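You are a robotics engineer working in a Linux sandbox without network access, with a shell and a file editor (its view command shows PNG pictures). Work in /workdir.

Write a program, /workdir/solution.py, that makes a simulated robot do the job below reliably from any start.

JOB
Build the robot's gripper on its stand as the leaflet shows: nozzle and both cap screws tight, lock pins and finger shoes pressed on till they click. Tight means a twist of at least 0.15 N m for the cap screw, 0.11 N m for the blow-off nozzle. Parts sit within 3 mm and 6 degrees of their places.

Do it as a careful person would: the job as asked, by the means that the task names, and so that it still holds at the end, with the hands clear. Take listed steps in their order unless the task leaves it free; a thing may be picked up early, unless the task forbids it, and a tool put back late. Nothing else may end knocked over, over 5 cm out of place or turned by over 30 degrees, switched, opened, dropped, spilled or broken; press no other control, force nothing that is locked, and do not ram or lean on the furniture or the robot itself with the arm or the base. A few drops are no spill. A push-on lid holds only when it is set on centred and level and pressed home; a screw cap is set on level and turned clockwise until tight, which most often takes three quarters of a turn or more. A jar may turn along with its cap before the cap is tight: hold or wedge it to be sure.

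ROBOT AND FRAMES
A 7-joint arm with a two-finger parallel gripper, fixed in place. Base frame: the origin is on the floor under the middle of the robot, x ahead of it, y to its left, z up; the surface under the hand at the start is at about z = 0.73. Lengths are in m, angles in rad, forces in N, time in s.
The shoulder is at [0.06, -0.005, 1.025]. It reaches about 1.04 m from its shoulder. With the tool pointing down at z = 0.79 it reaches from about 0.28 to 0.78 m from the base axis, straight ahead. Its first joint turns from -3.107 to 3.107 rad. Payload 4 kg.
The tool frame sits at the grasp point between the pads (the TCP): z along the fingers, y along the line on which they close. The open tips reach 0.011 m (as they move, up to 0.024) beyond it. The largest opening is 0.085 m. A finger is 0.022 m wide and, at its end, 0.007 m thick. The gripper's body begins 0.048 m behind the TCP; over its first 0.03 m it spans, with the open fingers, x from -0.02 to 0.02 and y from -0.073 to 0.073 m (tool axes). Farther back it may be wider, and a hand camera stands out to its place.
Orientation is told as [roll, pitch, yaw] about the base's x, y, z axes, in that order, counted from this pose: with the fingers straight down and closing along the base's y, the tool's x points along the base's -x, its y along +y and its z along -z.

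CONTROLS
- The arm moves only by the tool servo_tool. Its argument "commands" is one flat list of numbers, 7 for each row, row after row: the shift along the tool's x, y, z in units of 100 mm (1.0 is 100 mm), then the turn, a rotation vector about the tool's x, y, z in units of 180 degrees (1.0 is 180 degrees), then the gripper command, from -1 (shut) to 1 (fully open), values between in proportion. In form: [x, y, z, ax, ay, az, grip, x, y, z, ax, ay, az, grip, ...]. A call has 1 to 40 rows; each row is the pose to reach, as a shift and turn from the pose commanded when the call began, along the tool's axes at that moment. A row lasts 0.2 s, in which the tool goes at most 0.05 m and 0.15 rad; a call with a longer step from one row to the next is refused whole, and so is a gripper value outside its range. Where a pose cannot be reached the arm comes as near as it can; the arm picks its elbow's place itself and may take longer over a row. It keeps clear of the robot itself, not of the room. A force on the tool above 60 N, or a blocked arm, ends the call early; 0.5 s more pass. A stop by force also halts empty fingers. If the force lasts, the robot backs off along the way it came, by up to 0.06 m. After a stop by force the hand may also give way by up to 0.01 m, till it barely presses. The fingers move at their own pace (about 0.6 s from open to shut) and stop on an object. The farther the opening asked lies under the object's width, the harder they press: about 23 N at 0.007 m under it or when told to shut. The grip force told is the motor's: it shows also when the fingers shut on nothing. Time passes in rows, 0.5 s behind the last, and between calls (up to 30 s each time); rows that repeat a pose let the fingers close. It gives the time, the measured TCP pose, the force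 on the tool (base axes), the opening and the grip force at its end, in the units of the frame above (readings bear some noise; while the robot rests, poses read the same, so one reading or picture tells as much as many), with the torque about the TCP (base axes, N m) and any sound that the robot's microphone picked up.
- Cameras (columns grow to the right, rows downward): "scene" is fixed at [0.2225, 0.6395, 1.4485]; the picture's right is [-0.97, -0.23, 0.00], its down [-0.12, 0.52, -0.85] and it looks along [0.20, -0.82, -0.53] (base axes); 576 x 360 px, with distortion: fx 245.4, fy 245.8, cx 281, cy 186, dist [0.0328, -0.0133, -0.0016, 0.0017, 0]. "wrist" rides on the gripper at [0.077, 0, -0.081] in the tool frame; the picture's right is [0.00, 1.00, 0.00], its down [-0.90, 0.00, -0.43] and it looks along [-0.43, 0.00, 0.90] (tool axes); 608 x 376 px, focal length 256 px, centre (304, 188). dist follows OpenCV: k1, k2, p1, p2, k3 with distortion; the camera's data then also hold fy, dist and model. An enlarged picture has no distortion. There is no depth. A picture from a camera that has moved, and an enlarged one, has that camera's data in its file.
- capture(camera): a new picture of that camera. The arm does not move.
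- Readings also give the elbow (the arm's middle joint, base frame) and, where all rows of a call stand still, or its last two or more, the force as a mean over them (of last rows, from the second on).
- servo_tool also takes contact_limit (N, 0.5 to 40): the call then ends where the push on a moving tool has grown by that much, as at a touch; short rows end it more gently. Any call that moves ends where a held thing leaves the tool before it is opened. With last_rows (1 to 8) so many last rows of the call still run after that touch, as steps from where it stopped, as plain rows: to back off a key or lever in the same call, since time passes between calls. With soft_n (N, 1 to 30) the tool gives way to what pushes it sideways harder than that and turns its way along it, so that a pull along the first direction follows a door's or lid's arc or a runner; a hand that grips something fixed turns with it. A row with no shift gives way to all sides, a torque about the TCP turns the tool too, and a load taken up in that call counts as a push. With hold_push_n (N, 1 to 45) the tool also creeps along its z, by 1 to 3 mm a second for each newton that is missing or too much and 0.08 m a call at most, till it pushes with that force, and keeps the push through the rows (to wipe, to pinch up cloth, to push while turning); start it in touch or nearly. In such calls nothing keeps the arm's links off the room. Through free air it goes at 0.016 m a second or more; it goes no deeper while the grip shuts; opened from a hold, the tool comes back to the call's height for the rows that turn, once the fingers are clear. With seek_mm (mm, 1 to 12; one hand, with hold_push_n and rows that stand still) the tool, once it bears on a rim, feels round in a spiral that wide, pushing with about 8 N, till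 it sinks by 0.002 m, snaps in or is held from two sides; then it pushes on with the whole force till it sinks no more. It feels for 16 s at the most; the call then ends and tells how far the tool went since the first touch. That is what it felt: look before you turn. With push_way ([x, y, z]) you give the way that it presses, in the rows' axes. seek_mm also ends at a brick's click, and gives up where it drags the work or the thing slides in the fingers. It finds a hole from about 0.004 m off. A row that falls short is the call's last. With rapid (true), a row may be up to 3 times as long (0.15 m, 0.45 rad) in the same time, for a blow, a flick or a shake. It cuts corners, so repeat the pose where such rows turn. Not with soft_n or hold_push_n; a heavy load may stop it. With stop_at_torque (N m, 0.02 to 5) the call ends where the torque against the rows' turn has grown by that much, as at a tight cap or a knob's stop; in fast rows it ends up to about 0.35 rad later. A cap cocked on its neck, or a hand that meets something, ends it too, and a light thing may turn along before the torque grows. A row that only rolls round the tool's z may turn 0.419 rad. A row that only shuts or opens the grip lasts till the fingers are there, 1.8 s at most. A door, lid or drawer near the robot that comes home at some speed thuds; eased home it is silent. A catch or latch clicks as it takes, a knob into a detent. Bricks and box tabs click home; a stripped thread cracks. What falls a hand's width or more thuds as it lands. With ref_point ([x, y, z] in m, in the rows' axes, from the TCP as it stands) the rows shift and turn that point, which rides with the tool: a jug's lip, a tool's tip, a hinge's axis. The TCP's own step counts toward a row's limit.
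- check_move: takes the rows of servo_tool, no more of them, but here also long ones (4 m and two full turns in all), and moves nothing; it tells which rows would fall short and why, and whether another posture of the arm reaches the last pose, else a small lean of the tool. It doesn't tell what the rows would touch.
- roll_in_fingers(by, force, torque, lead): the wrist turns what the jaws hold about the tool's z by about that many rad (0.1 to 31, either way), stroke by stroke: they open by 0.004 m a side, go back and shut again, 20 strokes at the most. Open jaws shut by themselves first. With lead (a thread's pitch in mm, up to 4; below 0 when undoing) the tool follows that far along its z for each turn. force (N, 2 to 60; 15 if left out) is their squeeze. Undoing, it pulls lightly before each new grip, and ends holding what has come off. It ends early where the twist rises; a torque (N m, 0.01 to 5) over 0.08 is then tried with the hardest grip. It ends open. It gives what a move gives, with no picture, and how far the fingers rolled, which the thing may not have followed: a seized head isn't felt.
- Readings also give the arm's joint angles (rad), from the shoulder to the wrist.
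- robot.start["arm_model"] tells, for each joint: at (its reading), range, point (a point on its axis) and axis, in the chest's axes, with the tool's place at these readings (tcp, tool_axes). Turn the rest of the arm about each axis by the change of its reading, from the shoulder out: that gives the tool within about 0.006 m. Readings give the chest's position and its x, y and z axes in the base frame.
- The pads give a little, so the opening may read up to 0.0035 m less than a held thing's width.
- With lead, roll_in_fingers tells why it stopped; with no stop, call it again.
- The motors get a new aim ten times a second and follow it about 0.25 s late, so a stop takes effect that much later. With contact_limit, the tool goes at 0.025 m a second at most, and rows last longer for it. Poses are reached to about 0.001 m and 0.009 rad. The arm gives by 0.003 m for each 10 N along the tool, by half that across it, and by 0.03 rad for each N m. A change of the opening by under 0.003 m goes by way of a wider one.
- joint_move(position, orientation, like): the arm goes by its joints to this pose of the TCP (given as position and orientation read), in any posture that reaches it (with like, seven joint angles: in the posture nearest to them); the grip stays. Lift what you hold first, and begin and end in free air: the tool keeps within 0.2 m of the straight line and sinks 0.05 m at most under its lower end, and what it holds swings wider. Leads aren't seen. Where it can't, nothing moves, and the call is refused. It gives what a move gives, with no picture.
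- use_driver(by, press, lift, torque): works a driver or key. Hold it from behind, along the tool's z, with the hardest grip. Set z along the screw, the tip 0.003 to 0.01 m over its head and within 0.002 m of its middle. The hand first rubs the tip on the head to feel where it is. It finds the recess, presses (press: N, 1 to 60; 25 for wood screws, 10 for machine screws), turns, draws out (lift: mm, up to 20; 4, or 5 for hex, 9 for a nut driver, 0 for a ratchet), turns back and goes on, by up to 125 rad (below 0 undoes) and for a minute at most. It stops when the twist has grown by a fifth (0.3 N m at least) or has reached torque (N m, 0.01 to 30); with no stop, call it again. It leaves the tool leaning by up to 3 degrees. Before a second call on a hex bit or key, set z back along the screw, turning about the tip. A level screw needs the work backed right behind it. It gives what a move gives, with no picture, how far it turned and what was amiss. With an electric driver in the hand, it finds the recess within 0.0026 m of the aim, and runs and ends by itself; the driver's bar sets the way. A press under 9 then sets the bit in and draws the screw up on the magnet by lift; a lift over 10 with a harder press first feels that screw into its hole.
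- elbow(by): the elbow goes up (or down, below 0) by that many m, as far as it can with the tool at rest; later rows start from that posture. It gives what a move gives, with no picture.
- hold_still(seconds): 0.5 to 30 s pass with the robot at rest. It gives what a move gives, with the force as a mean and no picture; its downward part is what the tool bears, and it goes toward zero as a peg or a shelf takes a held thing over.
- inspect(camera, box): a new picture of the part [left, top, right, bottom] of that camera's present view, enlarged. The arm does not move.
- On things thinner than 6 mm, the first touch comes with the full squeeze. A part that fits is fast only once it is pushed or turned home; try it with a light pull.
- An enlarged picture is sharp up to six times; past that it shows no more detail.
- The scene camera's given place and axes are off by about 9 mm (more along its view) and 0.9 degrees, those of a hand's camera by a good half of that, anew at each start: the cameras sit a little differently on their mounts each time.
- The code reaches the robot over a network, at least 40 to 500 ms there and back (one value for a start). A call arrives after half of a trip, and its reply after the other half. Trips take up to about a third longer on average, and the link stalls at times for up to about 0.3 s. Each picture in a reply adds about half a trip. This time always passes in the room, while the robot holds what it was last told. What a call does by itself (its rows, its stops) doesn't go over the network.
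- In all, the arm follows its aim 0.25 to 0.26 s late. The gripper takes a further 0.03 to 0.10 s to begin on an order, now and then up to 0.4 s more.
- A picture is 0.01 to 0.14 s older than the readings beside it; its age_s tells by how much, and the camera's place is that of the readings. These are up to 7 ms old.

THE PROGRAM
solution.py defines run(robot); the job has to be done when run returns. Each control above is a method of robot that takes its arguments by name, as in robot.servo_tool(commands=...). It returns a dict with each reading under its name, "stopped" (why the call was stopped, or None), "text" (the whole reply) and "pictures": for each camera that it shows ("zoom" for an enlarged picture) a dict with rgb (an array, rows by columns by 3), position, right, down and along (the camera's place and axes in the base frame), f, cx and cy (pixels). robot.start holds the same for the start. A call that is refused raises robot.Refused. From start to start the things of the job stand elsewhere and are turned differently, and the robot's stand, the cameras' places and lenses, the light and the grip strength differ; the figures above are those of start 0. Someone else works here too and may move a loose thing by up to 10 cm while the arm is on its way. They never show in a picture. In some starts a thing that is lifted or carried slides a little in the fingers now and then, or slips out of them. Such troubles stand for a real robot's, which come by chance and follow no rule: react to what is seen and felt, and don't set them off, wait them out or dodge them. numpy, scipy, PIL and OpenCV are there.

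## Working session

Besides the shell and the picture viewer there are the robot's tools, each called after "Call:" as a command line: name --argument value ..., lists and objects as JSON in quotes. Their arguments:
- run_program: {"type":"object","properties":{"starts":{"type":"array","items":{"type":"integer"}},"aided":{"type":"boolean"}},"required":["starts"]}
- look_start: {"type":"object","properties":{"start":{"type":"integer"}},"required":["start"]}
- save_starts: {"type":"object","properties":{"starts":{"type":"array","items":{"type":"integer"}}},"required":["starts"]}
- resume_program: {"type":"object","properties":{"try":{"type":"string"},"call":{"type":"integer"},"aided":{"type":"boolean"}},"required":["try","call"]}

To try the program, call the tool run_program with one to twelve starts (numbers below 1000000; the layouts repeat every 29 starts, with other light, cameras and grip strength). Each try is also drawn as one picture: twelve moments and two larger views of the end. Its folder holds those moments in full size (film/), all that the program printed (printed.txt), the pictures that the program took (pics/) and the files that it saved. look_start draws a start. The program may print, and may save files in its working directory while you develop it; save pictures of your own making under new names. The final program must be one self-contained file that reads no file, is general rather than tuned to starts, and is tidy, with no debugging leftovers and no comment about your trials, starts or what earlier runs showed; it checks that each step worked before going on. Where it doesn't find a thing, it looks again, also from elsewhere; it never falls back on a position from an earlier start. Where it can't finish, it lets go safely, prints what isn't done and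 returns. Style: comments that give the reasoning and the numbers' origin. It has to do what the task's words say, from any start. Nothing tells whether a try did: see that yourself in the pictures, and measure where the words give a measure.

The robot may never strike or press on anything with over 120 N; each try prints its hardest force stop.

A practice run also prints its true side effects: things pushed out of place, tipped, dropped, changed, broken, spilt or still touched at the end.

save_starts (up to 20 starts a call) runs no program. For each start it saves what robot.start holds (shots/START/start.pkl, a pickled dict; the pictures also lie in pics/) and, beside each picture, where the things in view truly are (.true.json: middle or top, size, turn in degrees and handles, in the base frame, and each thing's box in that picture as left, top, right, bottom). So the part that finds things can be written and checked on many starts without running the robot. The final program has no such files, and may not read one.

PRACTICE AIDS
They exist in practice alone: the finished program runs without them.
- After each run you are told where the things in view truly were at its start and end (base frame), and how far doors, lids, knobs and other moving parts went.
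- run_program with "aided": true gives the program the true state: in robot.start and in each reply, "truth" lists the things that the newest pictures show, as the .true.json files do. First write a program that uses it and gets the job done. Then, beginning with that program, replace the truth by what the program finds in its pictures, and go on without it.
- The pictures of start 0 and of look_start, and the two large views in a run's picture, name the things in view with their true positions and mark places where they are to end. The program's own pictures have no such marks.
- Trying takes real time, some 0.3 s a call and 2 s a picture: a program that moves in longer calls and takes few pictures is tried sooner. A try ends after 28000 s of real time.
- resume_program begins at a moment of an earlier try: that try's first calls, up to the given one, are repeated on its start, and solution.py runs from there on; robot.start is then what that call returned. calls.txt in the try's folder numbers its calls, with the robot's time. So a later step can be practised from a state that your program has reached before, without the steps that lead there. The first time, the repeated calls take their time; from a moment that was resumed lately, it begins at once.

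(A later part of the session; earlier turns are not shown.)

View /workdir/pics/a.png

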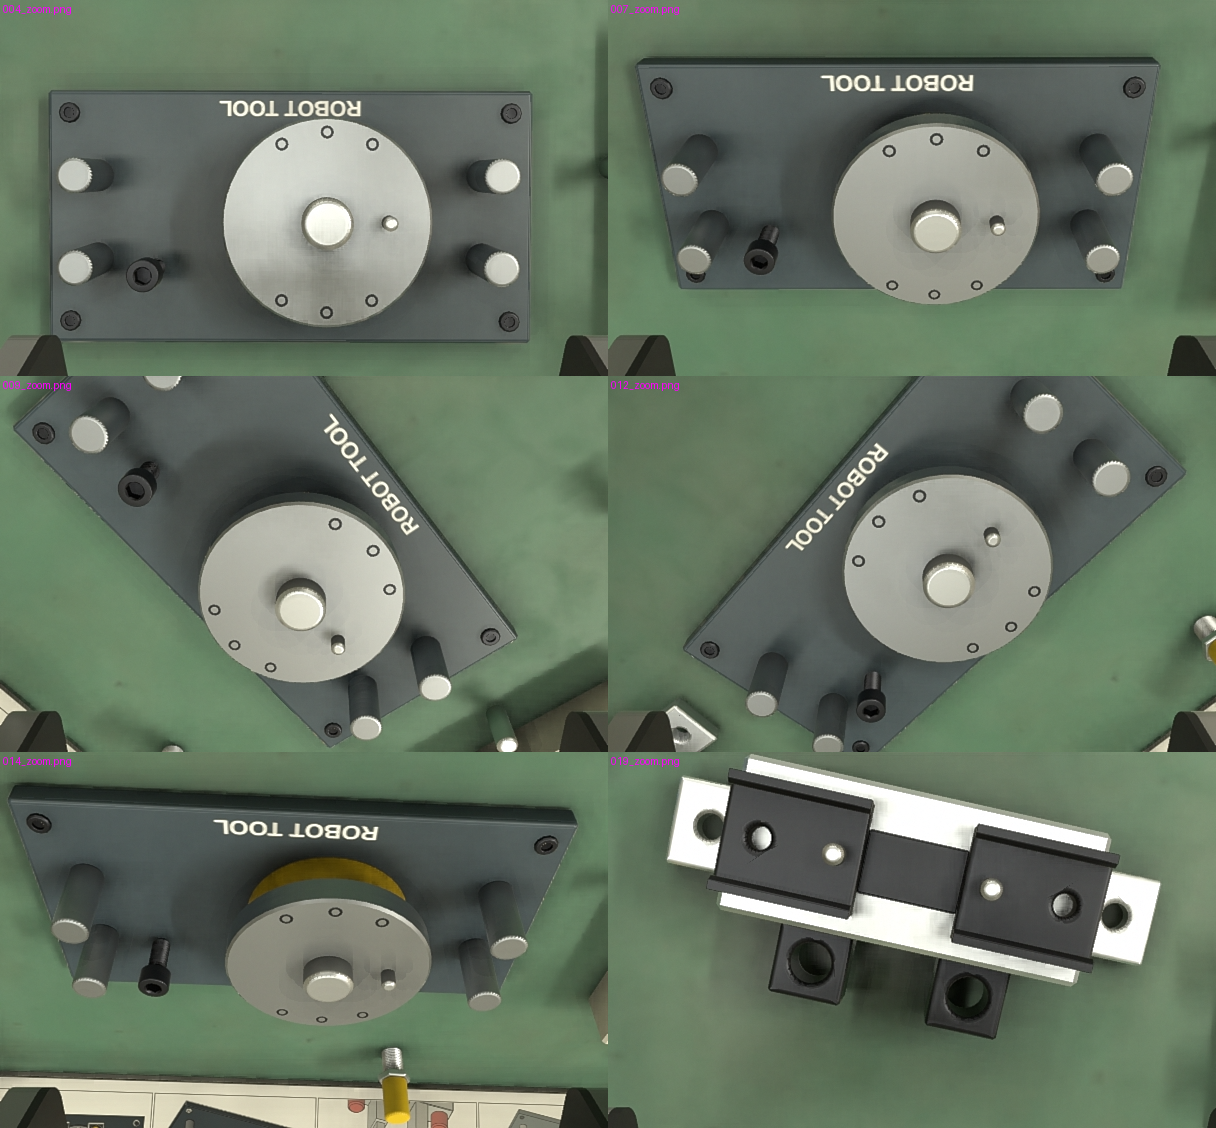

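View /workdir/pics/b.png

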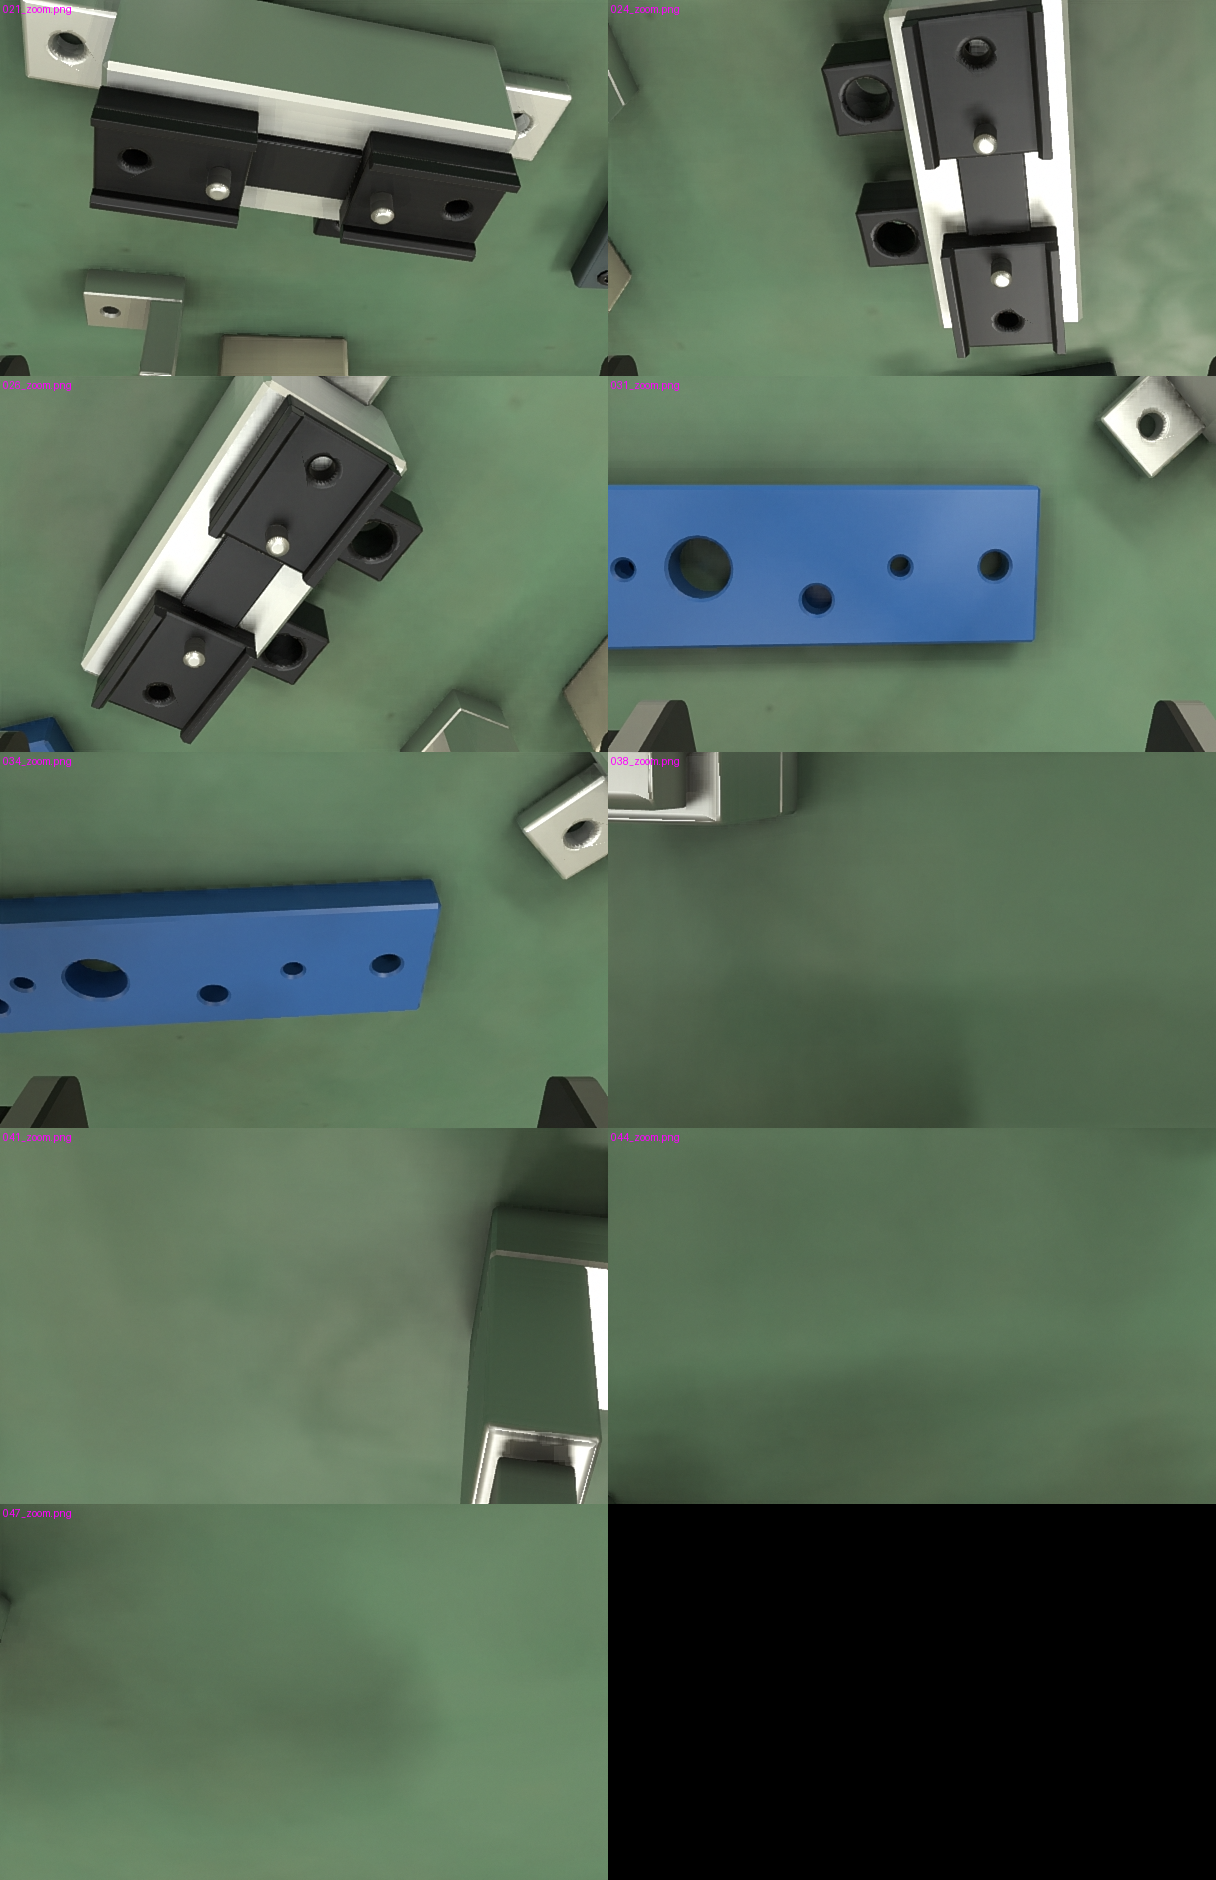

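```bash
cd /workdir; for i in 026 031 038; do cat runs/006_start0/pics/${i}_zoom.json; echo; done; cat > dev/base.py <<'E'
import numpy as np, pickle
from scipy.spatial.transform import Rotation as Rot
R0 = np.diag([-1.0, 1.0, -1.0])
def rpy(o): return Rot.from_euler('xyz', o).as_matrix() @ R0
class Arm:
    def __init__(s, robot):
        s.r = robot; s.g = 1.0; s.take(robot.start)
    def take(s, r):
        s.last = r; s.p = np.array(r['position']); s.R = rpy(r['orientation']); return r
    def rows(s, p, R, g, step=0.04, astep=0.14, hold=0):
        d = s.R.T @ (np.asarray(p) - s.p); rv = Rot.from_matrix(s.R.T @ R).as_rotvec()
        n = max(1, int(np.ceil(max(np.linalg.norm(d)/step, np.linalg.norm(rv)/astep))))
        rows = [list(d*k/n*10)+list(rv*k/n/np.pi)+[g] for k in range(1, n+1)]
        return rows + [rows[-1]]*hold
    def move(s, p, R=None, g=None, step=0.04, hold=0, **kw):
        R = s.R if R is None else R; g = s.g if g is None else g
        rows = s.rows(p, R, g, step, hold=hold)
        r = s.r.servo_tool(commands=[float(x) for row in rows for x in row], **kw)
        s.g = g; s.take(r)
        s.err = (np.round((s.p-p)*1000,2), np.round(Rot.from_matrix(s.R@R.T).as_rotvec()*1000,1))
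        return r
def proj(pic, P):
    d = np.asarray(P) - pic['position']
    return np.array([pic['cx']+pic['f']*d@pic['right']/(d@pic['along']), pic['cy']+pic['f']*d@pic['down']/(d@pic['along'])])
CP = np.array([0.077,0,-0.081]); CA=np.array([-0.4303,0,0.9027]); CR=np.array([0,1.0,0]); CD=np.cross(CA,CR)
def view(a, robot, P, yaw, pitch, dist, size, full=False):
    R = Rot.from_euler('z',yaw).as_matrix() @ rpy([0,pitch,0])
    p = np.asarray(P) - R@CA*dist - R@CP
    if np.linalg.norm(p-a.p)>0.1:
        a.move([a.p[0],a.p[1],max(a.p[2],0.92)]); a.move([p[0],p[1],max(p[2],0.92)],R)
    r=a.move(p,R,hold=2)
    if np.abs(a.err[0]).max()>3: print('short',a.err,r['stopped'],r['text'])
    w = size/dist*256.5/2; w=max(w,304/6); h=w*376/608
    if full: robot.capture(camera='wrist')
    return robot.inspect(camera='wrist', box=[int(304-w),int(188-h),int(304+w),int(188+h)])
E
cat dev/base.py > solution.py; cat >> solution.py <<'E'
def run(robot):
    a = Arm(robot)
    rng=np.random.default_rng(0)
    for k in range(4):
        p=np.array([0.55,0,0.92])+rng.uniform(-1,1,3)*[0.1,0.2,0.03]; R=rpy([0,0,rng.uniform(-1,1)])
        r=a.move(p,R); print('go',r['time'],a.err)
        r=a.take(robot.hold_still(seconds=1)); print(' still',np.round((a.p-p)*1000,2), r['contact_force'], r['wrist_torque'])
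        for i in range(3):
            r=a.move(p,R); print(' fix',r['time'],a.err, r['contact_force'])
        for i in range(3):
            p=p+[0.0003,0,0]; r=a.move(p,R); print(' small',a.err)
    a.move([0.6,0,0.92],rpy([0,0,0]))
    for k in range(5):
        r=a.move(a.p,rpy([0,0,-0.8*(k+1)])); print(a.err, r['joint angles'], r["joints allow a turn about the tool's z of"] if "joints allow a turn about the tool's z of" in r else None, r['stopped'])
    print(r['text'])
    r=robot.check_move(commands=[-4,0,0,0,0,0,1]); print(r)
    r=robot.joint_move(position=[0.6,0,0.92],orientation=[0,0,0],like=[0,0.6,0,1.3,0,1.2,0]); print(r['text'])
    for g in (0.5,0,-0.5,-0.7,-0.8,-0.9,-1):
        a.take(r); r=a.move(a.p,g=g); print(g,r['time'],r['gripper_width'],r['grip_force'])
E
```

```text
{"position": [0.5348, -0.1277, 0.9434], "right": [0.9044, 0.4168, 0.0912], "down": [0.3033, -0.7785, 0.5496], "along": [0.3001, -0.4693, -0.8304], "f": 746.3, "cx": 305.5, "cy": 189.5, "age_s": 0.034}
{"position": [0.5008, -0.3697, 0.9471], "right": [0.79, 0.6089, 0.0722], "down": [0.5927, -0.7885, 0.1644], "along": [0.1571, -0.087, -0.9837], "f": 606.7, "cx": 305.2, "cy": 189.2, "age_s": 0.018}
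{"position": [0.4317, -0.0076, 0.8963], "right": [0.0047, 0.9961, -0.0872], "down": [0.9874, 0.0092, 0.158], "along": [0.1582, -0.0868, -0.9836], "f": 1046.8, "cx": 306.0, "cy": 190.0, "age_s": 0.038}
```

Call:
run_program --starts '[0]'

```text
start 0: the program ran to its end; ended at 65 s after 47 calls; force stops 0; side effects: none; picture: runs/007_start0/film.png
truly, at the start (base frame, m): adapter plate middle [0.487, -0.42, 0.737], turned 37.0 degrees; gripper body middle [0.588, -0.236, 0.756], turned 81.0 degrees; steel dowel middle [0.593, 0.122, 0.743], turned 72.0 degrees; jaw sensor middle [0.719, 0.208, 0.751], turned -109.0 degrees; gripper finger middle [0.415, -0.054, 0.758], turned 178.0 degrees; steel dowel middle [0.582, 0.342, 0.743], turned 19.0 degrees; jaw sensor middle [0.742, 0.043, 0.751], turned 175.0 degrees; gripper finger middle [0.694, -0.296, 0.758], turned -95.0 degrees; cap screw middle [0.714, 0.325, 0.735], turned -142.0 degrees; lock pin middle [0.74, 0.303, 0.747], turned 100.0 degrees; finger shoe middle [0.6, 0.261, 0.767], turned -24.0 degrees; cap screw middle [0.637, -0.078, 0.753], turned 95.0 degrees; lock pin middle [0.494, 0.068, 0.747], turned 143.0 degrees; finger shoe middle [0.627, 0.206, 0.767], turned -177.0 degrees; blow-off nozzle middle [0.653, 0.169, 0.788], turned -90.0 degrees; t-handle hex key middle [0.748, -0.235, 0.796], turned -90.0 degrees
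truly, at the end (base frame, m): adapter plate middle [0.487, -0.42, 0.737], turned 37.0 degrees; gripper body middle [0.588, -0.236, 0.756], turned 81.0 degrees; steel dowel middle [0.593, 0.122, 0.743], turned 72.0 degrees; jaw sensor middle [0.719, 0.208, 0.751], turned -109.0 degrees; gripper finger middle [0.415, -0.054, 0.758], turned 178.0 degrees; steel dowel middle [0.582, 0.342, 0.743], turned 19.0 degrees; jaw sensor middle [0.742, 0.043, 0.751], turned 175.0 degrees; gripper finger middle [0.694, -0.296, 0.758], turned -95.0 degrees; cap screw middle [0.714, 0.325, 0.735], turned -142.0 degrees; lock pin middle [0.74, 0.303, 0.747], turned 100.0 degrees; finger shoe middle [0.6, 0.261, 0.767], turned -24.0 degrees; cap screw middle [0.637, -0.078, 0.753], turned 95.0 degrees; lock pin middle [0.494, 0.068, 0.747], turned 143.0 degrees; finger shoe middle [0.627, 0.206, 0.767], turned -177.0 degrees; blow-off nozzle middle [0.653, 0.169, 0.788], turned -90.0 degrees; leaflet middle [0.875, 0.002, 0.863], turned -90.0 degrees
[0.0, -0.2, -0.6]
 small (array([15.58, -7.23, -5.05]), array([  4.5, -16.2, 527.6]))
 small (array([14.18, -7.23, -5.25]), array([  3. , -14.9, 526.6]))
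 small (array([12.98, -7.53, -5.05]), array([  2.9, -14.9, 518.6]))
go 31.0 (array([-1.28,  0.17, -2.48]), array([4.2, 5.6, 1.7]))
 still [-1.78 -0.63 -1.98] [-0.7, -1.0, 0.8] [0.01, 0.03, 0.0]
 fix 33.4 (array([ 0.22, -0.03,  0.02]), array([-4. , -2. , -2.3])) [0.5, 0.3, -0.1]
 fix 34.2 (array([ 0.12,  0.07, -0.18]), array([-4. , -2. , -2.3])) [0.9, -0.6, -0.1]
 fix 35.0 (array([ 0.22,  0.07, -0.18]), array([ 5.8, -0.6,  6.7])) [-1.3, 0.8, -0.2]
 small (array([0.22, 0.07, 1.32]), array([ 3.2,  7.6, -2.3]))
 small (array([-0.68, -0.63, -0.78]), array([-2.4, -3.2, -4.3]))
 small (array([0.82, 0.97, 0.22]), array([-3.4, -1.2,  6.7]))
(array([-0.8, -1. , -1.7]), array([ 4.9, -2.2,  7. ])) [0.576, 1.4, 2.03, 1.389, -1.477, 2.051, -3.06] [0.0, -6.109] None
(array([0. , 0. , 0.1]), array([  3.8,  -4. , 809. ])) [0.576, 1.4, 2.028, 1.389, -1.477, 2.051, -3.058] [0.0, -6.109] None
(array([-0.4, -0.6, -0.1]), array([   2.1,   -5.6, 1601. ])) [0.576, 1.398, 2.026, 1.391, -1.475, 2.049, -3.063] [0.0, -6.109] None
(array([-0.8, -0.8,  0.3]), array([  -9.9,  -15.3, 2392. ])) [0.578, 1.398, 2.028, 1.407, -1.475, 2.044, -3.061] [0.0, -6.109] None
(array([-0.1,  0. , -0.5]), array([0.9, 2.1, 8.8])) [0.614, 0.981, 1.37, 1.389, -0.953, 1.511, -0.155] [2.967, -4.538] None
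time: 49.2
position: [0.597, -0.0024, 0.9196]
orientation: [0.001, -0.002, 2.292]
contact_force: [-0.3, -0.4, -0.5]
wrist_torque: [0.01, 0.02, 0.02]
gripper_width: 0.085
grip_force: 0.0
joint angles: [0.614, 0.981, 1.37, 1.389, -0.953, 1.511, -0.155]
elbow: [0.3532, 0.1987, 1.2535]
joints allow a turn about the tool's z of: [2.967, -4.538]
chest position: [0.0001, -0.0001, 1.0246]
chest axes: [[1.0, 0.0, 0.0], [0.0, 1.0, 0.0], [0.0, 0.0, 1.0]]
{'stopped': None, 'text': 'every row is in reach', 'every row is in reach': '', 'pictures': {}}
time: 56.4
position: [0.5998, 0.0001, 0.9198]
orientation: [-0.002, -0.005, 0.0]
contact_force: [-0.4, 0.9, 0.4]
wrist_torque: [0.01, -0.01, 0.0]
gripper_width: 0.085
grip_force: 0.0
joint angles: [0.641, 1.145, 1.639, 1.389, -1.162, 1.702, -2.351]
elbow: [0.377, 0.2228, 1.1977]
chest position: [0.0001, -0.0001, 1.0246]
chest axes: [[1.0, 0.0, 0.0], [0.0, 1.0, 0.0], [0.0, 0.0, 1.0]]
0.5 57.6 0.0641 0.1
0 58.8 0.0419 0.0
-0.5 59.8 0.0212 0.1
-0.7 60.8 0.0134 0.1
-0.8 62.2 0.0084 0.1
-0.9 63.5 0.0043 0.1
-1 64.6 0.0002 18.6
```

```bash
cd /workdir; cat runs/007_start0/printed.txt
```

```text
go 2.5 (array([-0.29,  0.49, -0.36]), array([ 1.1, -1.6,  1.9]))
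 still [-0.59 -0.01 -0.06] [0.4, 0.7, -0.4] [0.02, 0.01, 0.02]
 fix 4.9 (array([ 0.41,  0.29, -0.36]), array([ 2.8, -0.5,  1.9])) [0.1, 0.1, -1.2]
 fix 5.7 (array([-0.39,  0.09,  0.64]), array([-5.3, -1.2,  1.9])) [0.1, 0.2, -0.1]
 fix 6.5 (array([ 0.81, -0.51,  0.44]), array([ 2.8, -0.5, -7.1])) [-0.5, 1.3, 0.2]
 small (array([0.01, 0.39, 0.14]), array([ 2.8, -0.5,  1.9]))
 small (array([-0.29, -0.31, -0.36]), array([-4.8,  5.2,  1.9]))
 small (array([ 0.21, -0.41, -0.56]), array([-3.3, -2.3, -0.1]))
go 12.5 (array([0.25, 0.1 , 0.8 ]), array([ 5.4,  4.9, -5. ]))
 still [0.15 0.2  0.8 ] [0.7, 0.4, 0.1] [0.03, 0.02, 0.0]
 fix 15.6 (array([-0.05,  0.6 ,  0.8 ]), array([-0.5, -5.8,  4. ])) [0.4, -0.1, 0.4]
 fix 16.4 (array([ 0.25,  0.1 , -0.4 ]), array([-3.1,  1.8,  4. ])) [0.3, -0.2, -0.6]
 fix 17.2 (array([ 0.15,  0.3 , -0.2 ]), array([-3.6,  2.7, -6. ])) [0.2, -0.4, 1.3]
 small (array([-0.25, -0.1 ,  0.6 ]), array([ 8.5, -3.6,  3. ]))
 small (array([ 0.45, -0.3 , -0.9 ]), array([-3.1,  1.8,  4. ]))
 small (array([ 0.05, -0.4 ,  0.1 ]), array([-3.1,  1.8, -5. ]))
go 22.2 (array([19.68, -4.43, -5.25]), array([  4. ,  -6.2, 544.5]))
 still [19.78 -4.53 -5.05] [0.0, -0.7, 0.6] [0.0, 0.01, 0.01]
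 fix 24.6 (array([18.78, -4.73, -4.95]), array([  4. ,  -6.2, 544.5])) [-0.2, -0.1, -0.2]
 fix 25.4 (array([17.58, -5.73, -4.85]), array([  4.6,  -5.5, 535.5])) [0.3, 0.0, 0.1]
 fix 26.2 (array([16.78, -5.93, -4.95]), array([  4.6,  -5.5, 535.5])) [0.0, -0.2, -0.6]
 small (array([15.58, -7.23, -5.05]), array([  4.5, -16.2, 527.6]))
 small (array([14.18, -7.23, -5.25]), array([  3. , -14.9, 526.6]))
 small (array([12.98, -7.53, -5.05]), array([  2.9, -14.9, 518.6]))
go 31.0 (array([-1.28,  0.17, -2.48]), array([4.2, 5.6, 1.7]))
 still [-1.78 -0.63 -1.98] [-0.7, -1.0, 0.8] [0.01, 0.03, 0.0]
 fix 33.4 (array([ 0.22, -0.03,  0.02]), array([-4. , -2. , -2.3])) [0.5, 0.3, -0.1]
 fix 34.2 (array([ 0.12,  0.07, -0.18]), array([-4. , -2. , -2.3])) [0.9, -0.6, -0.1]
 fix 35.0 (array([ 0.22,  0.07, -0.18]), array([ 5.8, -0.6,  6.7])) [-1.3, 0.8, -0.2]
 small (array([0.22, 0.07, 1.32]), array([ 3.2,  7.6, -2.3]))
 small (array([-0.68, -0.63, -0.78]), array([-2.4, -3.2, -4.3]))
 small (array([0.82, 0.97, 0.22]), array([-3.4, -1.2,  6.7]))
(array([-0.8, -1. , -1.7]), array([ 4.9, -2.2,  7. ])) [0.576, 1.4, 2.03, 1.389, -1.477, 2.051, -3.06] [0.0, -6.109] None
(array([0. , 0. , 0.1]), array([  3.8,  -4. , 809. ])) [0.576, 1.4, 2.028, 1.389, -1.477, 2.051, -3.058] [0.0, -6.109] None
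(array([-0.4, -0.6, -0.1]), array([   2.1,   -5.6, 1601. ])) [0.576, 1.398, 2.026, 1.391, -1.475, 2.049, -3.063] [0.0, -6.109] None
(array([-0.8, -0.8,  0.3]), array([  -9.9,  -15.3, 2392. ])) [0.578, 1.398, 2.028, 1.407, -1.475, 2.044, -3.061] [0.0, -6.109] None
(array([-0.1,  0. , -0.5]), array([0.9, 2.1, 8.8])) [0.614, 0.981, 1.37, 1.389, -0.953, 1.511, -0.155] [2.967, -4.538] None
time: 49.2
position: [0.597, -0.0024, 0.9196]
orientation: [0.001, -0.002, 2.292]
contact_force: [-0.3, -0.4, -0.5]
wrist_torque: [0.01, 0.02, 0.02]
gripper_width: 0.085
grip_force: 0.0
joint angles: [0.614, 0.981, 1.37, 1.389, -0.953, 1.511, -0.155]
elbow: [0.3532, 0.1987, 1.2535]
joints allow a turn about the tool's z of: [2.967, -4.538]
chest position: [0.0001, -0.0001, 1.0246]
chest axes: [[1.0, 0.0, 0.0], [0.0, 1.0, 0.0], [0.0, 0.0, 1.0]]
{'stopped': None, 'text': 'every row is in reach', 'every row is in reach': '', 'pictures': {}}
time: 56.4
position: [0.5998, 0.0001, 0.9198]
orientation: [-0.002, -0.005, 0.0]
contact_force: [-0.4, 0.9, 0.4]
wrist_torque: [0.01, -0.01, 0.0]
gripper_width: 0.085
grip_force: 0.0
joint angles: [0.641, 1.145, 1.639, 1.389, -1.162, 1.702, -2.351]
elbow: [0.377, 0.2228, 1.1977]
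chest position: [0.0001, -0.0001, 1.0246]
chest axes: [[1.0, 0.0, 0.0], [0.0, 1.0, 0.0], [0.0, 0.0, 1.0]]
0.5 57.6 0.0641 0.1
0 58.8 0.0419 0.0
-0.5 59.8 0.0212 0.1
-0.7 60.8 0.0134 0.1
-0.8 62.2 0.0084 0.1
-0.9 63.5 0.0043 0.1
-1 64.6 0.0002 18.6
```

```bash
cd /workdir; cat > dev/base.py <<'E'
import numpy as np, pickle, cv2
from scipy.spatial.transform import Rotation as Rot
R0 = np.diag([-1.0, 1.0, -1.0])
def rpy(o): return Rot.from_euler('xyz', o).as_matrix() @ R0
def to_rpy(R): return Rot.from_matrix(R @ R0).as_euler('xyz')
def rv(v): return cv2.Rodrigues(np.asarray(v,float))[0]
def lg(R): return Rot.from_matrix(R).as_rotvec()
def Rz(a): return rv([0,0,a])
class Kin:
    def __init__(s, start):
        m=start['arm_model']; s.o=np.array(start['chest position'])
        s.at=np.array(m['at']); s.lim=np.array(m['range']); s.pt=np.array(m['point'])+s.o; s.ax=np.array(m['axis'])
        s.ax/=np.linalg.norm(s.ax,axis=1)[:,None]
        s.tcp=np.array(m['tcp'])+s.o; s.R=np.array(m['tool_axes']).T
    def fk(s,q):
        R=np.eye(3); t=np.zeros(3); P=[];A=[]
        for i in range(7):
            P.append(R@s.pt[i]+t); A.append(R@s.ax[i])
            Ri=rv(s.ax[i]*(q[i]-s.at[i])); t=t+R@(s.pt[i]-Ri@s.pt[i]); R=R@Ri
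        return R@s.tcp+t, R@s.R, np.array(P), np.array(A)
    def ik(s,p,R,q0=None):
        az=np.arctan2(p[1],p[0]-0.06)
        q=np.array([az,0.6,0,1.3,0,1.2,(to_rpy(R)[2]-az)%(2*np.pi)-np.pi]) if q0 is None else np.array(q0)
        for i in range(60):
            c,C,P,A=s.fk(q)
            e=np.r_[p-c,0.3*lg(R@C.T),-0.002*q[2]]
            J=np.vstack([np.cross(A,c-P).T,0.3*A.T,0.002*np.eye(7)[2]])
            dq=np.linalg.solve(J.T@J+1e-6*np.eye(7),J.T@e); dq*=min(1,0.3/(np.abs(dq).max()+1e-9))
            q=np.clip(q+dq,s.lim[:,0]+0.03,s.lim[:,1]-0.03)
            if np.abs(dq).max()<1e-4: break
        return q,np.linalg.norm(e[:6])
class Arm:
    def __init__(s, robot):
        s.r = robot; s.g = 1.0; s.take(robot.start); s.sync(); s.k=Kin(robot.start)
    def take(s, r):
        s.last = r; s.mp = np.array(r['position']); s.mR = rpy(r['orientation']); return r
    def sync(s): s.p=s.mp.copy(); s.R=s.mR.copy()
    def rows(s, p, R, g, step=0.04, astep=0.14, hold=0):
        d = s.R.T @ (np.asarray(p) - s.p); v = lg(s.R.T @ R)
        n = max(1, int(np.ceil(max(np.linalg.norm(d)/step, np.linalg.norm(v)/astep))))
        rows = [list(d*k/n*10)+list(v*k/n/np.pi)+[g] for k in range(1, n+1)]
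        return rows + [rows[-1]]*hold
    def move(s, p, R=None, g=None, step=0.04, hold=0, **kw):
        R = s.R if R is None else R; g = s.g if g is None else g
        rows = s.rows(p, R, g, step, hold=hold)
        r = s.r.servo_tool(commands=[float(x) for row in rows for x in row], **kw)
        s.g = g; s.take(r); s.p=np.array(p,float); s.R=R
        s.err = (np.round((s.mp-p)*1000,2), np.round(lg(s.mR@R.T)*1000,1))
        if r['stopped'] or np.abs(s.err[0]).max()>4 or np.abs(s.err[1]).max()>30: s.sync()
        return r
    def jump(s,p,R):
        q,e=s.k.ik(np.asarray(p),R)
        r=s.r.joint_move(position=[float(x) for x in p],orientation=[float(x) for x in to_rpy(R)],like=[float(x) for x in q])
        s.take(r); s.p=np.array(p,float); s.R=R; s.q=q
        s.err = (np.round((s.mp-p)*1000,2), np.round(lg(s.mR@R.T)*1000,1))
        return r
CP = np.array([0.077,0,-0.081]); CA=np.array([-0.4303,0,0.9027]); CR=np.array([0,1.0,0]); CD=np.cross(CA,CR)
def view(a, robot, P, yaw, pitch, dist, size, full=False):
    R = Rz(yaw) @ rpy([0,pitch,0])
    p = np.asarray(P) - R@CA*dist - R@CP
    if np.linalg.norm(p-a.p)>0.06 or np.linalg.norm(lg(R@a.R.T))>0.3:
        a.move([a.p[0],a.p[1],max(a.p[2],0.93)]); a.jump([p[0],p[1],max(p[2],0.93)],R)
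    r=a.move(p,R,hold=2)
    if np.abs(a.err[0]).max()>3: print('short',a.err,r['stopped'],r['text'])
    w = size/dist*256.5/2; w=max(w,304/6); h=w*376/608
    if full: robot.capture(camera='wrist')
    return robot.inspect(camera='wrist', box=[int(304-w),int(188-h),int(304+w),int(188+h)])
E
cat dev/base.py > solution.py; cat >> solution.py <<'E'
def run(robot):
    a = Arm(robot)
    rng=np.random.default_rng(0)
    r=a.jump([0.55,0,0.95],rpy([0,0,np.pi/2])); print(r['time'],a.err,r['joint angles'],a.q.round(2))
    r=a.jump([0.55,0,0.95],rpy([0,0,np.pi])); print(r['time'],a.err,r['joint angles'],a.q.round(2))
    for k in range(14):
        p=np.array([0.55,0,0.92])+rng.uniform(-1,1,3)*[0.1,0.2,0.03]; R=rpy([0,0,np.pi+rng.uniform(-1,1)])
        r=a.move(p,R); print('go',r['time'],a.err,r['joint angles'])
    for i in range(12):
        p=p-[0,0,0.001]; r=a.move(p,R); print(' small',a.err,r['joint angles'])
    for yaw in (0.3,6.0,3,0.0):
        r=a.jump([0.55,0,0.95],rpy([0,0,yaw])); print(r['time'],a.err,r['joint angles'],a.q.round(2))
    r=a.jump([0.552,0,0.95],rpy([0,0,yaw])); print(r['time'],a.err,r['joint angles'],a.q.round(2))
E
```

```text
(no output)
```

Call:
run_program --starts '[0]'

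```text
start 0: the program ran to its end; ended at 92 s after 33 calls; force stops 0; side effects: none; picture: runs/008_start0/film.png
truly, at the start (base frame, m): adapter plate middle [0.487, -0.42, 0.737], turned 37.0 degrees; gripper body middle [0.588, -0.236, 0.756], turned 81.0 degrees; steel dowel middle [0.593, 0.122, 0.743], turned 72.0 degrees; jaw sensor middle [0.719, 0.208, 0.751], turned -109.0 degrees; gripper finger middle [0.415, -0.054, 0.758], turned 178.0 degrees; steel dowel middle [0.582, 0.342, 0.743], turned 19.0 degrees; jaw sensor middle [0.742, 0.043, 0.751], turned 175.0 degrees; gripper finger middle [0.694, -0.296, 0.758], turned -95.0 degrees; cap screw middle [0.714, 0.325, 0.735], turned -142.0 degrees; lock pin middle [0.74, 0.303, 0.747], turned 100.0 degrees; finger shoe middle [0.6, 0.261, 0.767], turned -24.0 degrees; cap screw middle [0.637, -0.078, 0.753], turned 95.0 degrees; lock pin middle [0.494, 0.068, 0.747], turned 143.0 degrees; finger shoe middle [0.627, 0.206, 0.767], turned -177.0 degrees; blow-off nozzle middle [0.653, 0.169, 0.788], turned -90.0 degrees; t-handle hex key middle [0.748, -0.235, 0.796], turned -90.0 degrees
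truly, at the end (base frame, m): adapter plate middle [0.487, -0.42, 0.737], turned 37.0 degrees; gripper body middle [0.588, -0.236, 0.756], turned 81.0 degrees; steel dowel middle [0.593, 0.122, 0.743], turned 72.0 degrees; jaw sensor middle [0.719, 0.208, 0.751], turned -109.0 degrees; gripper finger middle [0.415, -0.054, 0.758], turned 178.0 degrees; steel dowel middle [0.582, 0.342, 0.743], turned 19.0 degrees; jaw sensor middle [0.742, 0.043, 0.751], turned 175.0 degrees; gripper finger middle [0.694, -0.296, 0.758], turned -95.0 degrees; cap screw middle [0.714, 0.325, 0.735], turned -142.0 degrees; lock pin middle [0.74, 0.303, 0.747], turned 100.0 degrees; finger shoe middle [0.6, 0.261, 0.767], turned -24.0 degrees; cap screw middle [0.637, -0.078, 0.753], turned 95.0 degrees; lock pin middle [0.494, 0.068, 0.747], turned 143.0 degrees; finger shoe middle [0.627, 0.206, 0.767], turned -177.0 degrees; blow-off nozzle middle [0.653, 0.169, 0.788], turned -90.0 degrees; t-handle hex key middle [0.748, -0.235, 0.796], turned -90.0 degrees
131]
go 33.0 (array([ 1.08, -0.01,  1.07]), array([-7.5,  1.2,  3.2])) [0.276, 0.576, -0.075, 1.546, 0.056, 1.025, -0.119]
go 34.7 (array([-0.  ,  0.44, -0.33]), array([ 1.1, -4.1,  1.7])) [0.393, 0.389, 0.108, 1.744, -0.049, 1.005, -0.785]
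go 37.3 (array([ 0.1 , -0.53, -0.17]), array([3.5, 1. , 1.8])) [-0.213, 0.784, 0.195, 1.129, -0.148, 1.244, -0.297]
 small (array([ 0.3 , -0.53, -0.27]), array([2.8, 0.2, 1.8])) [-0.213, 0.784, 0.195, 1.133, -0.148, 1.239, -0.297]
 small (array([ 0.1 , -0.53, -0.37]), array([2.8, 0.2, 1.8])) [-0.213, 0.784, 0.195, 1.134, -0.148, 1.237, -0.297]
 small (array([ 0.3 , -0.43, -0.47]), array([2.8, 0.2, 1.8])) [-0.213, 0.785, 0.195, 1.136, -0.148, 1.234, -0.297]
 small (array([ 0.3 , -0.43,  0.43]), array([2.8, 0.2, 1.8])) [-0.213, 0.785, 0.195, 1.138, -0.148, 1.234, -0.297]
 small (array([ 0.3 , -0.53,  0.43]), array([2.8, 0.2, 1.8])) [-0.213, 0.785, 0.195, 1.14, -0.148, 1.23, -0.297]
 small (array([ 0.2 , -0.53,  0.23]), array([2.8, 0.2, 1.8])) [-0.213, 0.787, 0.195, 1.141, -0.148, 1.229, -0.297]
 small (array([ 0.2 , -0.63,  0.33]), array([2.8, 0.2, 1.8])) [-0.213, 0.789, 0.195, 1.143, -0.148, 1.225, -0.297]
 small (array([ 0.1 , -0.53,  0.13]), array([2.8, 0.2, 1.8])) [-0.213, 0.789, 0.195, 1.145, -0.148, 1.223, -0.295]
 small (array([ 0.1 , -0.33,  0.03]), array([2.8, 0.2, 1.8])) [-0.213, 0.791, 0.195, 1.147, -0.148, 1.22, -0.295]
 small (array([-0.1 , -0.23,  0.03]), array([2.8, 0.2, 1.8])) [-0.213, 0.791, 0.194, 1.148, -0.15, 1.216, -0.295]
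 small (array([-0.1 , -0.33, -0.17]), array([2.8, 0.2, 1.8])) [-0.213, 0.792, 0.194, 1.15, -0.15, 1.215, -0.295]
 small (array([-0.1 , -0.43, -0.07]), array([2.8, 0.2, 1.8])) [-0.213, 0.792, 0.194, 1.152, -0.15, 1.211, -0.295]
55.1 (array([-0.2, -0.3, -0.2]), array([ 3.1, -3.2,  5. ])) [0.028, 0.506, 0.052, 1.503, -0.03, 1.131, -2.806] [-0.    0.51 -0.    1.5  -0.    1.14 -2.84]
72.2 (array([-0.2,  0.1, -0.2]), array([ 0.4, -2.2, -6.8])) [-0.026, 0.508, -0.035, 1.501, 0.016, 1.129, 2.841] [-0.    0.51 -0.    1.5  -0.    1.14  2.86]
81.6 (array([-0.3, -0.4,  0.1]), array([-2. ,  0.3,  2. ])) [0.01, 0.508, 0.019, 1.499, -0.009, 1.136, -0.129] [-0.    0.51 -0.    1.5  -0.    1.14 -0.14]
90.8 (array([-0.1,  0.3, -0.4]), array([-1., -0.,  2.])) [0.122, 0.51, 0.192, 1.504, -0.101, 1.138, -3.053] [ 0.01  0.51  0.01  1.5  -0.01  1.14 -3.02]
91.7 (array([ 0.1, -0.7, -0.3]), array([-1., -0.,  2.])) [0.12, 0.513, 0.192, 1.496, -0.101, 1.141, -3.051] [ 0.01  0.51  0.01  1.49 -0.01  1.14 -3.02]
```

```bash
cd /workdir; head -17 runs/008_start0/printed.txt
```

```text
3.5 (array([-0.1,  0. , -0.2]), array([2. , 0. , 2.2])) [0.012, 0.508, 0.024, 1.501, -0.014, 1.133, -1.553] [-0.    0.51 -0.    1.5  -0.    1.14 -1.57]
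8.8 (array([0.2, 0.1, 0.3]), array([-4. ,  2. ,  1.6])) [-0.003, 0.51, -0.007, 1.496, 0.009, 1.138, -0.003] [-0.    0.51 -0.    1.5  -0.    1.14  0.  ]
go 10.9 (array([-0.79, -0.31,  0.24]), array([ 1.3,  3.3, -1.6])) [-0.04, 0.653, 0.237, 1.456, -0.168, 1.058, -0.656]
go 13.7 (array([-0.85, -0.3 , -0.4 ]), array([-3.1,  1.8, -3.4])) [0.229, 0.735, -0.122, 1.175, 0.089, 1.241, 0.108]
go 16.5 (array([-0.52, -0.23,  0.25]), array([ 1.1, -1.7,  1.9])) [0.466, 0.602, 0.227, 1.379, -0.14, 1.173, -1.216]
go 19.1 (array([ 0.02,  1.27, -0.18]), array([ 3. ,  4. , -1.9])) [-0.243, 0.761, 0.169, 1.091, -0.122, 1.304, -0.253]
go 20.9 (array([-0.24,  1.12,  0.62]), array([-6.6,  3.1,  1. ])) [0.056, 0.712, 0.045, 1.267, -0.026, 1.166, -0.166]
go 22.7 (array([ 0.04, -0.41, -0.34]), array([ 0.6, -1.9,  4.2])) [-0.407, 0.396, -0.054, 1.763, 0.023, 0.983, 0.642]
go 24.4 (array([ 0.52,  0.63, -1.13]), array([-4.6,  5.6, -0.1])) [-0.222, 0.585, -0.225, 1.389, 0.138, 1.187, 0.942]
go 26.8 (array([-0.21,  0.02,  0.59]), array([-0.4, -2. ,  0.6])) [0.145, 0.613, 0.058, 1.375, -0.035, 1.152, -0.305]
go 28.1 (array([-1.02, -0.2 , -0.32]), array([ 1.9, -0.7,  2.9])) [0.264, 0.408, 0.082, 1.775, -0.04, 0.96, -0.543]
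go 29.3 (array([ 0.73, -0.3 , -0.74]), array([0.6, 1.9, 1.8])) [0.337, 0.56, 0.052, 1.422, -0.031, 1.161, -0.564]
go 31.1 (array([-0.21, -0.25, -0.76]), array([ 3.8,  1.9, -2.4])) [-0.089, 0.576, 0.093, 1.468, -0.061, 1.103, -0.131]
go 33.0 (array([ 1.08, -0.01,  1.07]), array([-7.5,  1.2,  3.2])) [0.276, 0.576, -0.075, 1.546, 0.056, 1.025, -0.119]
go 34.7 (array([-0.  ,  0.44, -0.33]), array([ 1.1, -4.1,  1.7])) [0.393, 0.389, 0.108, 1.744, -0.049, 1.005, -0.785]
go 37.3 (array([ 0.1 , -0.53, -0.17]), array([3.5, 1. , 1.8])) [-0.213, 0.784, 0.195, 1.129, -0.148, 1.244, -0.297]
 small (array([ 0.3 , -0.53, -0.27]), array([2.8, 0.2, 1.8])) [-0.213, 0.784, 0.195, 1.133, -0.148, 1.239, -0.297]
```

```bash
cd /workdir; cat dev/base.py > solution.py; cat >> solution.py <<'E'
def run(robot):
    a = Arm(robot); D={}
    def V(name,P,views,dist,size):
        for yaw,pitch in views:
            try:
                r=view(a,robot,P,yaw,pitch,dist,size); D.setdefault(name,[]).append(r['pictures']['zoom'])
            except robot.Refused as e: print(name,yaw,pitch,e)
    pi=np.pi
    V('stand',[0.61,0.0,0.76],[(0.1,0.445),(0.1,-0.2),(pi/2,0.445),(pi/2,-0.1),(pi,0.445),(pi,0.1),(1.5*pi,0.445),(1.5*pi,-0.1)],0.27,0.25)
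    V('body',[0.588,-0.236,0.756],[(-0.157,0.445),(-0.157,-0.5),(1.41,-0.3),(2.98,0.445),(2.98,-0.0),(4.55,-0.4)],0.22,0.19)
    V('plate',[0.487, -0.42, 0.737],[(-0.925+2*pi,0.445),(2.2,0.445),(2.2,-0.2)],0.24,0.23)
    V('finger',[0.415, -0.054, 0.758],[(0.1,0.445),(1.57,0.445),(1.57,-0.5),(3.14,-0.5),(4.7,-0.5),(0.1,-0.6)],0.2,0.125)
    V('pin',[0.494, 0.068, 0.747],[(0.3,0.445),(0.3,-0.2),(0.3,-0.7),(1.8,-0.6)],0.19,0.09)
    V('sensor',[0.719, 0.208, 0.751],[(0.3,0.3),(1.5,-0.5),(4.7,-0.5)],0.22,0.09)
    V('dowel',[0.582, 0.342, 0.743],[(0.8,0.445),(1.5,-0.1),(4.7,-0.6)],0.19,0.09)
    V('screw',[0.714, 0.325, 0.735],[(0.8,0.2),(1.5,-0.1),(4.7,-0.3)],0.21,0.09)
    V('shoe',[0.6, 0.261, 0.767],[(0.8,0.445),(0.8,-0.5),(2.2,-0.4)],0.2,0.09)
    V('nozzle',[0.653, 0.169, 0.795],[(0.3,0.445),(0.3,-0.6),(1.5,-0.6)],0.22,0.16)
    V('tray',[0.6, 0.25, 0.75],[(0.5,0.445),(0.5,-0.2),(2.0,0),(3.5,0.3)],0.3,0.32)
    V('key',[0.748, -0.235, 0.796],[(0,0.),(0,-0.6),(5.0,-0.5),(1.0,-0.4)],0.27,0.24)
    pickle.dump(D,open('D.pkl','wb'))
    a.move(a.p+[0,0,0.1]); a.jump([0.55,0,0.95],rpy([0,0,2.0]))
    for ax in range(3):
        p=a.p.copy(); o=[]
        for i in range(12):
            p[ax]+=0.00025; a.move(p); o.append((a.mp*1000).round(1).tolist())
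        print(ax,o)
E
```

```text
(no output)
```

Call:
run_program --starts '[0]'

```text
start 0: the program ran to its end; ended at 345 s after 212 calls; force stops 0; side effects: none; picture: runs/009_start0/film.png
truly, at the start (base frame, m): adapter plate middle [0.487, -0.42, 0.737], turned 37.0 degrees; gripper body middle [0.588, -0.236, 0.756], turned 81.0 degrees; steel dowel middle [0.593, 0.122, 0.743], turned 72.0 degrees; jaw sensor middle [0.719, 0.208, 0.751], turned -109.0 degrees; gripper finger middle [0.415, -0.054, 0.758], turned 178.0 degrees; steel dowel middle [0.582, 0.342, 0.743], turned 19.0 degrees; jaw sensor middle [0.742, 0.043, 0.751], turned 175.0 degrees; gripper finger middle [0.694, -0.296, 0.758], turned -95.0 degrees; cap screw middle [0.714, 0.325, 0.735], turned -142.0 degrees; lock pin middle [0.74, 0.303, 0.747], turned 100.0 degrees; finger shoe middle [0.6, 0.261, 0.767], turned -24.0 degrees; cap screw middle [0.637, -0.078, 0.753], turned 95.0 degrees; lock pin middle [0.494, 0.068, 0.747], turned 143.0 degrees; finger shoe middle [0.627, 0.206, 0.767], turned -177.0 degrees; blow-off nozzle middle [0.653, 0.169, 0.788], turned -90.0 degrees; t-handle hex key middle [0.748, -0.235, 0.796], turned -90.0 degrees
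truly, at the end (base frame, m): adapter plate middle [0.487, -0.42, 0.737], turned 37.0 degrees; gripper body middle [0.509, -0.197, 0.756], turned 82.0 degrees; steel dowel middle [0.593, 0.122, 0.743], turned 72.0 degrees; jaw sensor middle [0.719, 0.208, 0.751], turned -109.0 degrees; gripper finger middle [0.415, -0.054, 0.758], turned 178.0 degrees; steel dowel middle [0.582, 0.342, 0.743], turned 19.0 degrees; jaw sensor middle [0.742, 0.043, 0.751], turned 175.0 degrees; gripper finger middle [0.694, -0.296, 0.758], turned -95.0 degrees; cap screw middle [0.714, 0.325, 0.735], turned -142.0 degrees; lock pin middle [0.74, 0.303, 0.747], turned 100.0 degrees; finger shoe middle [0.6, 0.261, 0.767], turned -24.0 degrees; cap screw middle [0.637, -0.078, 0.753], turned 95.0 degrees; lock pin middle [0.494, 0.068, 0.747], turned 143.0 degrees; finger shoe middle [0.627, 0.206, 0.767], turned -177.0 degrees; blow-off nozzle middle [0.653, 0.169, 0.788], turned -90.0 degrees; t-handle hex key middle [0.748, -0.235, 0.796], turned -90.0 degrees
stand 0.1 0.445 it found no way there; nothing moved
body -0.157 0.445 it found no way there; nothing moved
plate 5.358185307179586 0.445 it found no way there; nothing moved
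finger 0.1 -0.6 it found no way there; nothing moved
short (array([  2.28,   0.21, 113.44]), array([-1. , 11.2,  1.9])) None time: 177.1
position: [0.4371, 0.0499, 0.9266]
orientation: [0.003, -0.689, 0.3]
contact_force: [0.9, 0.9, -0.4]
wrist_torque: [0.0, 0.02, 0.0]
gripper_width: 0.085
grip_force: 0.0
joint angles: [-1.159, 0.506, -1.47, 2.529, -1.11, -0.421, -1.73]
elbow: [0.1292, -0.1849, 1.3979]
out of reach, approached as far as the arm can: row 1 (row 1: joint 4 at its end (1 is at the shoulder); short by 0.035 m and 0.0 rad)
joints allow a turn about the tool's z of: [1.571, -6.283]
chest position: [0.0001, -0.0001, 1.0246]
chest axes: [[1.0, 0.0, 0.0], [0.0, 1.0, 0.0], [0.0, 0.0, 1.0]]
sensor 0.3 0.3 it found no way there; nothing moved
sensor 4.7 -0.5 it found no way there; nothing moved
dowel 0.8 0.445 it found no way there; nothing moved
dowel 4.7 -0.6 it found no way there; nothing moved
screw 0.8 0.2 it found no way there; nothing moved
screw 4.7 -0.3 it found no way there; nothing moved
shoe 0.8 0.445 it found no way there; nothing moved
nozzle 0.3 0.445 it found no way there; nothing moved
tray 0.5 0.445 it found no way there; nothing moved
0 [[550.0, 0.3, 949.7], [550.0, 0.2, 949.9], [550.0, 0.2, 949.8], [551.0, 0.4, 950.0], [550.9, 0.3, 949.9], [551.0, 0.3, 949.9], [551.0, 0.4, 949.9], [550.9, 0.3, 949.9], [552.1, -0.5, 950.1], [552.0, -0.4, 950.0], [552.0, -0.4, 950.0], [553.1, -0.1, 950.2]]
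1 [[553.0, -0.1, 950.1], [553.0, -0.1, 950.2], [553.0, -0.1, 950.1], [552.8, 0.8, 949.8], [552.9, 0.8, 949.9], [552.9, 0.8, 949.8], [552.9, 0.8, 949.9], [552.6, 1.9, 949.9], [552.7, 1.8, 950.0], [552.7, 1.8, 950.0], [552.7, 1.8, 950.0], [552.3, 3.1, 949.9]]
2 [[552.3, 3.1, 950.1], [552.5, 3.0, 950.8], [552.5, 3.0, 951.1], [552.5, 3.0, 951.0], [552.5, 3.0, 951.0], [552.5, 3.0, 951.0], [552.5, 3.0, 951.0], [552.5, 3.0, 951.0], [552.5, 3.0, 952.2], [552.4, 3.0, 952.2], [552.4, 3.0, 952.1], [552.5, 2.8, 953.0]]
```

```bash
cd /workdir; ls runs/009_start0; cat > dev/show.py <<'E'
import pickle,sys,numpy as np,cv2
from PIL import Image
D=pickle.load(open(sys.argv[1],'rb'))
ims=[]
for k in sys.argv[3:]:
    n,_,idx=k.partition(':')
    for i,p in enumerate(D[n]):
        if idx and str(i) not in idx.split(','): continue
        im=np.ascontiguousarray(p['rgb']); cv2.putText(im,f'{n}{i}',(4,14),0,0.5,(255,0,255),1); ims.append(im)
if len(ims)%2: ims.append(ims[0]*0)
Image.fromarray(np.vstack([np.hstack(ims[i:i+2]) for i in range(0,len(ims),2)])).save(sys.argv[2])
E
python3 dev/show.py runs/009_start0/D.pkl pics/a.png finger pin:0,1,3; python3 dev/show.py runs/009_start0/D.pkl pics/b.png sensor dowel screw shoe nozzle
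```

```text
D.pkl
calls.txt
film
film.png
pics
printed.txt
solution.py
```

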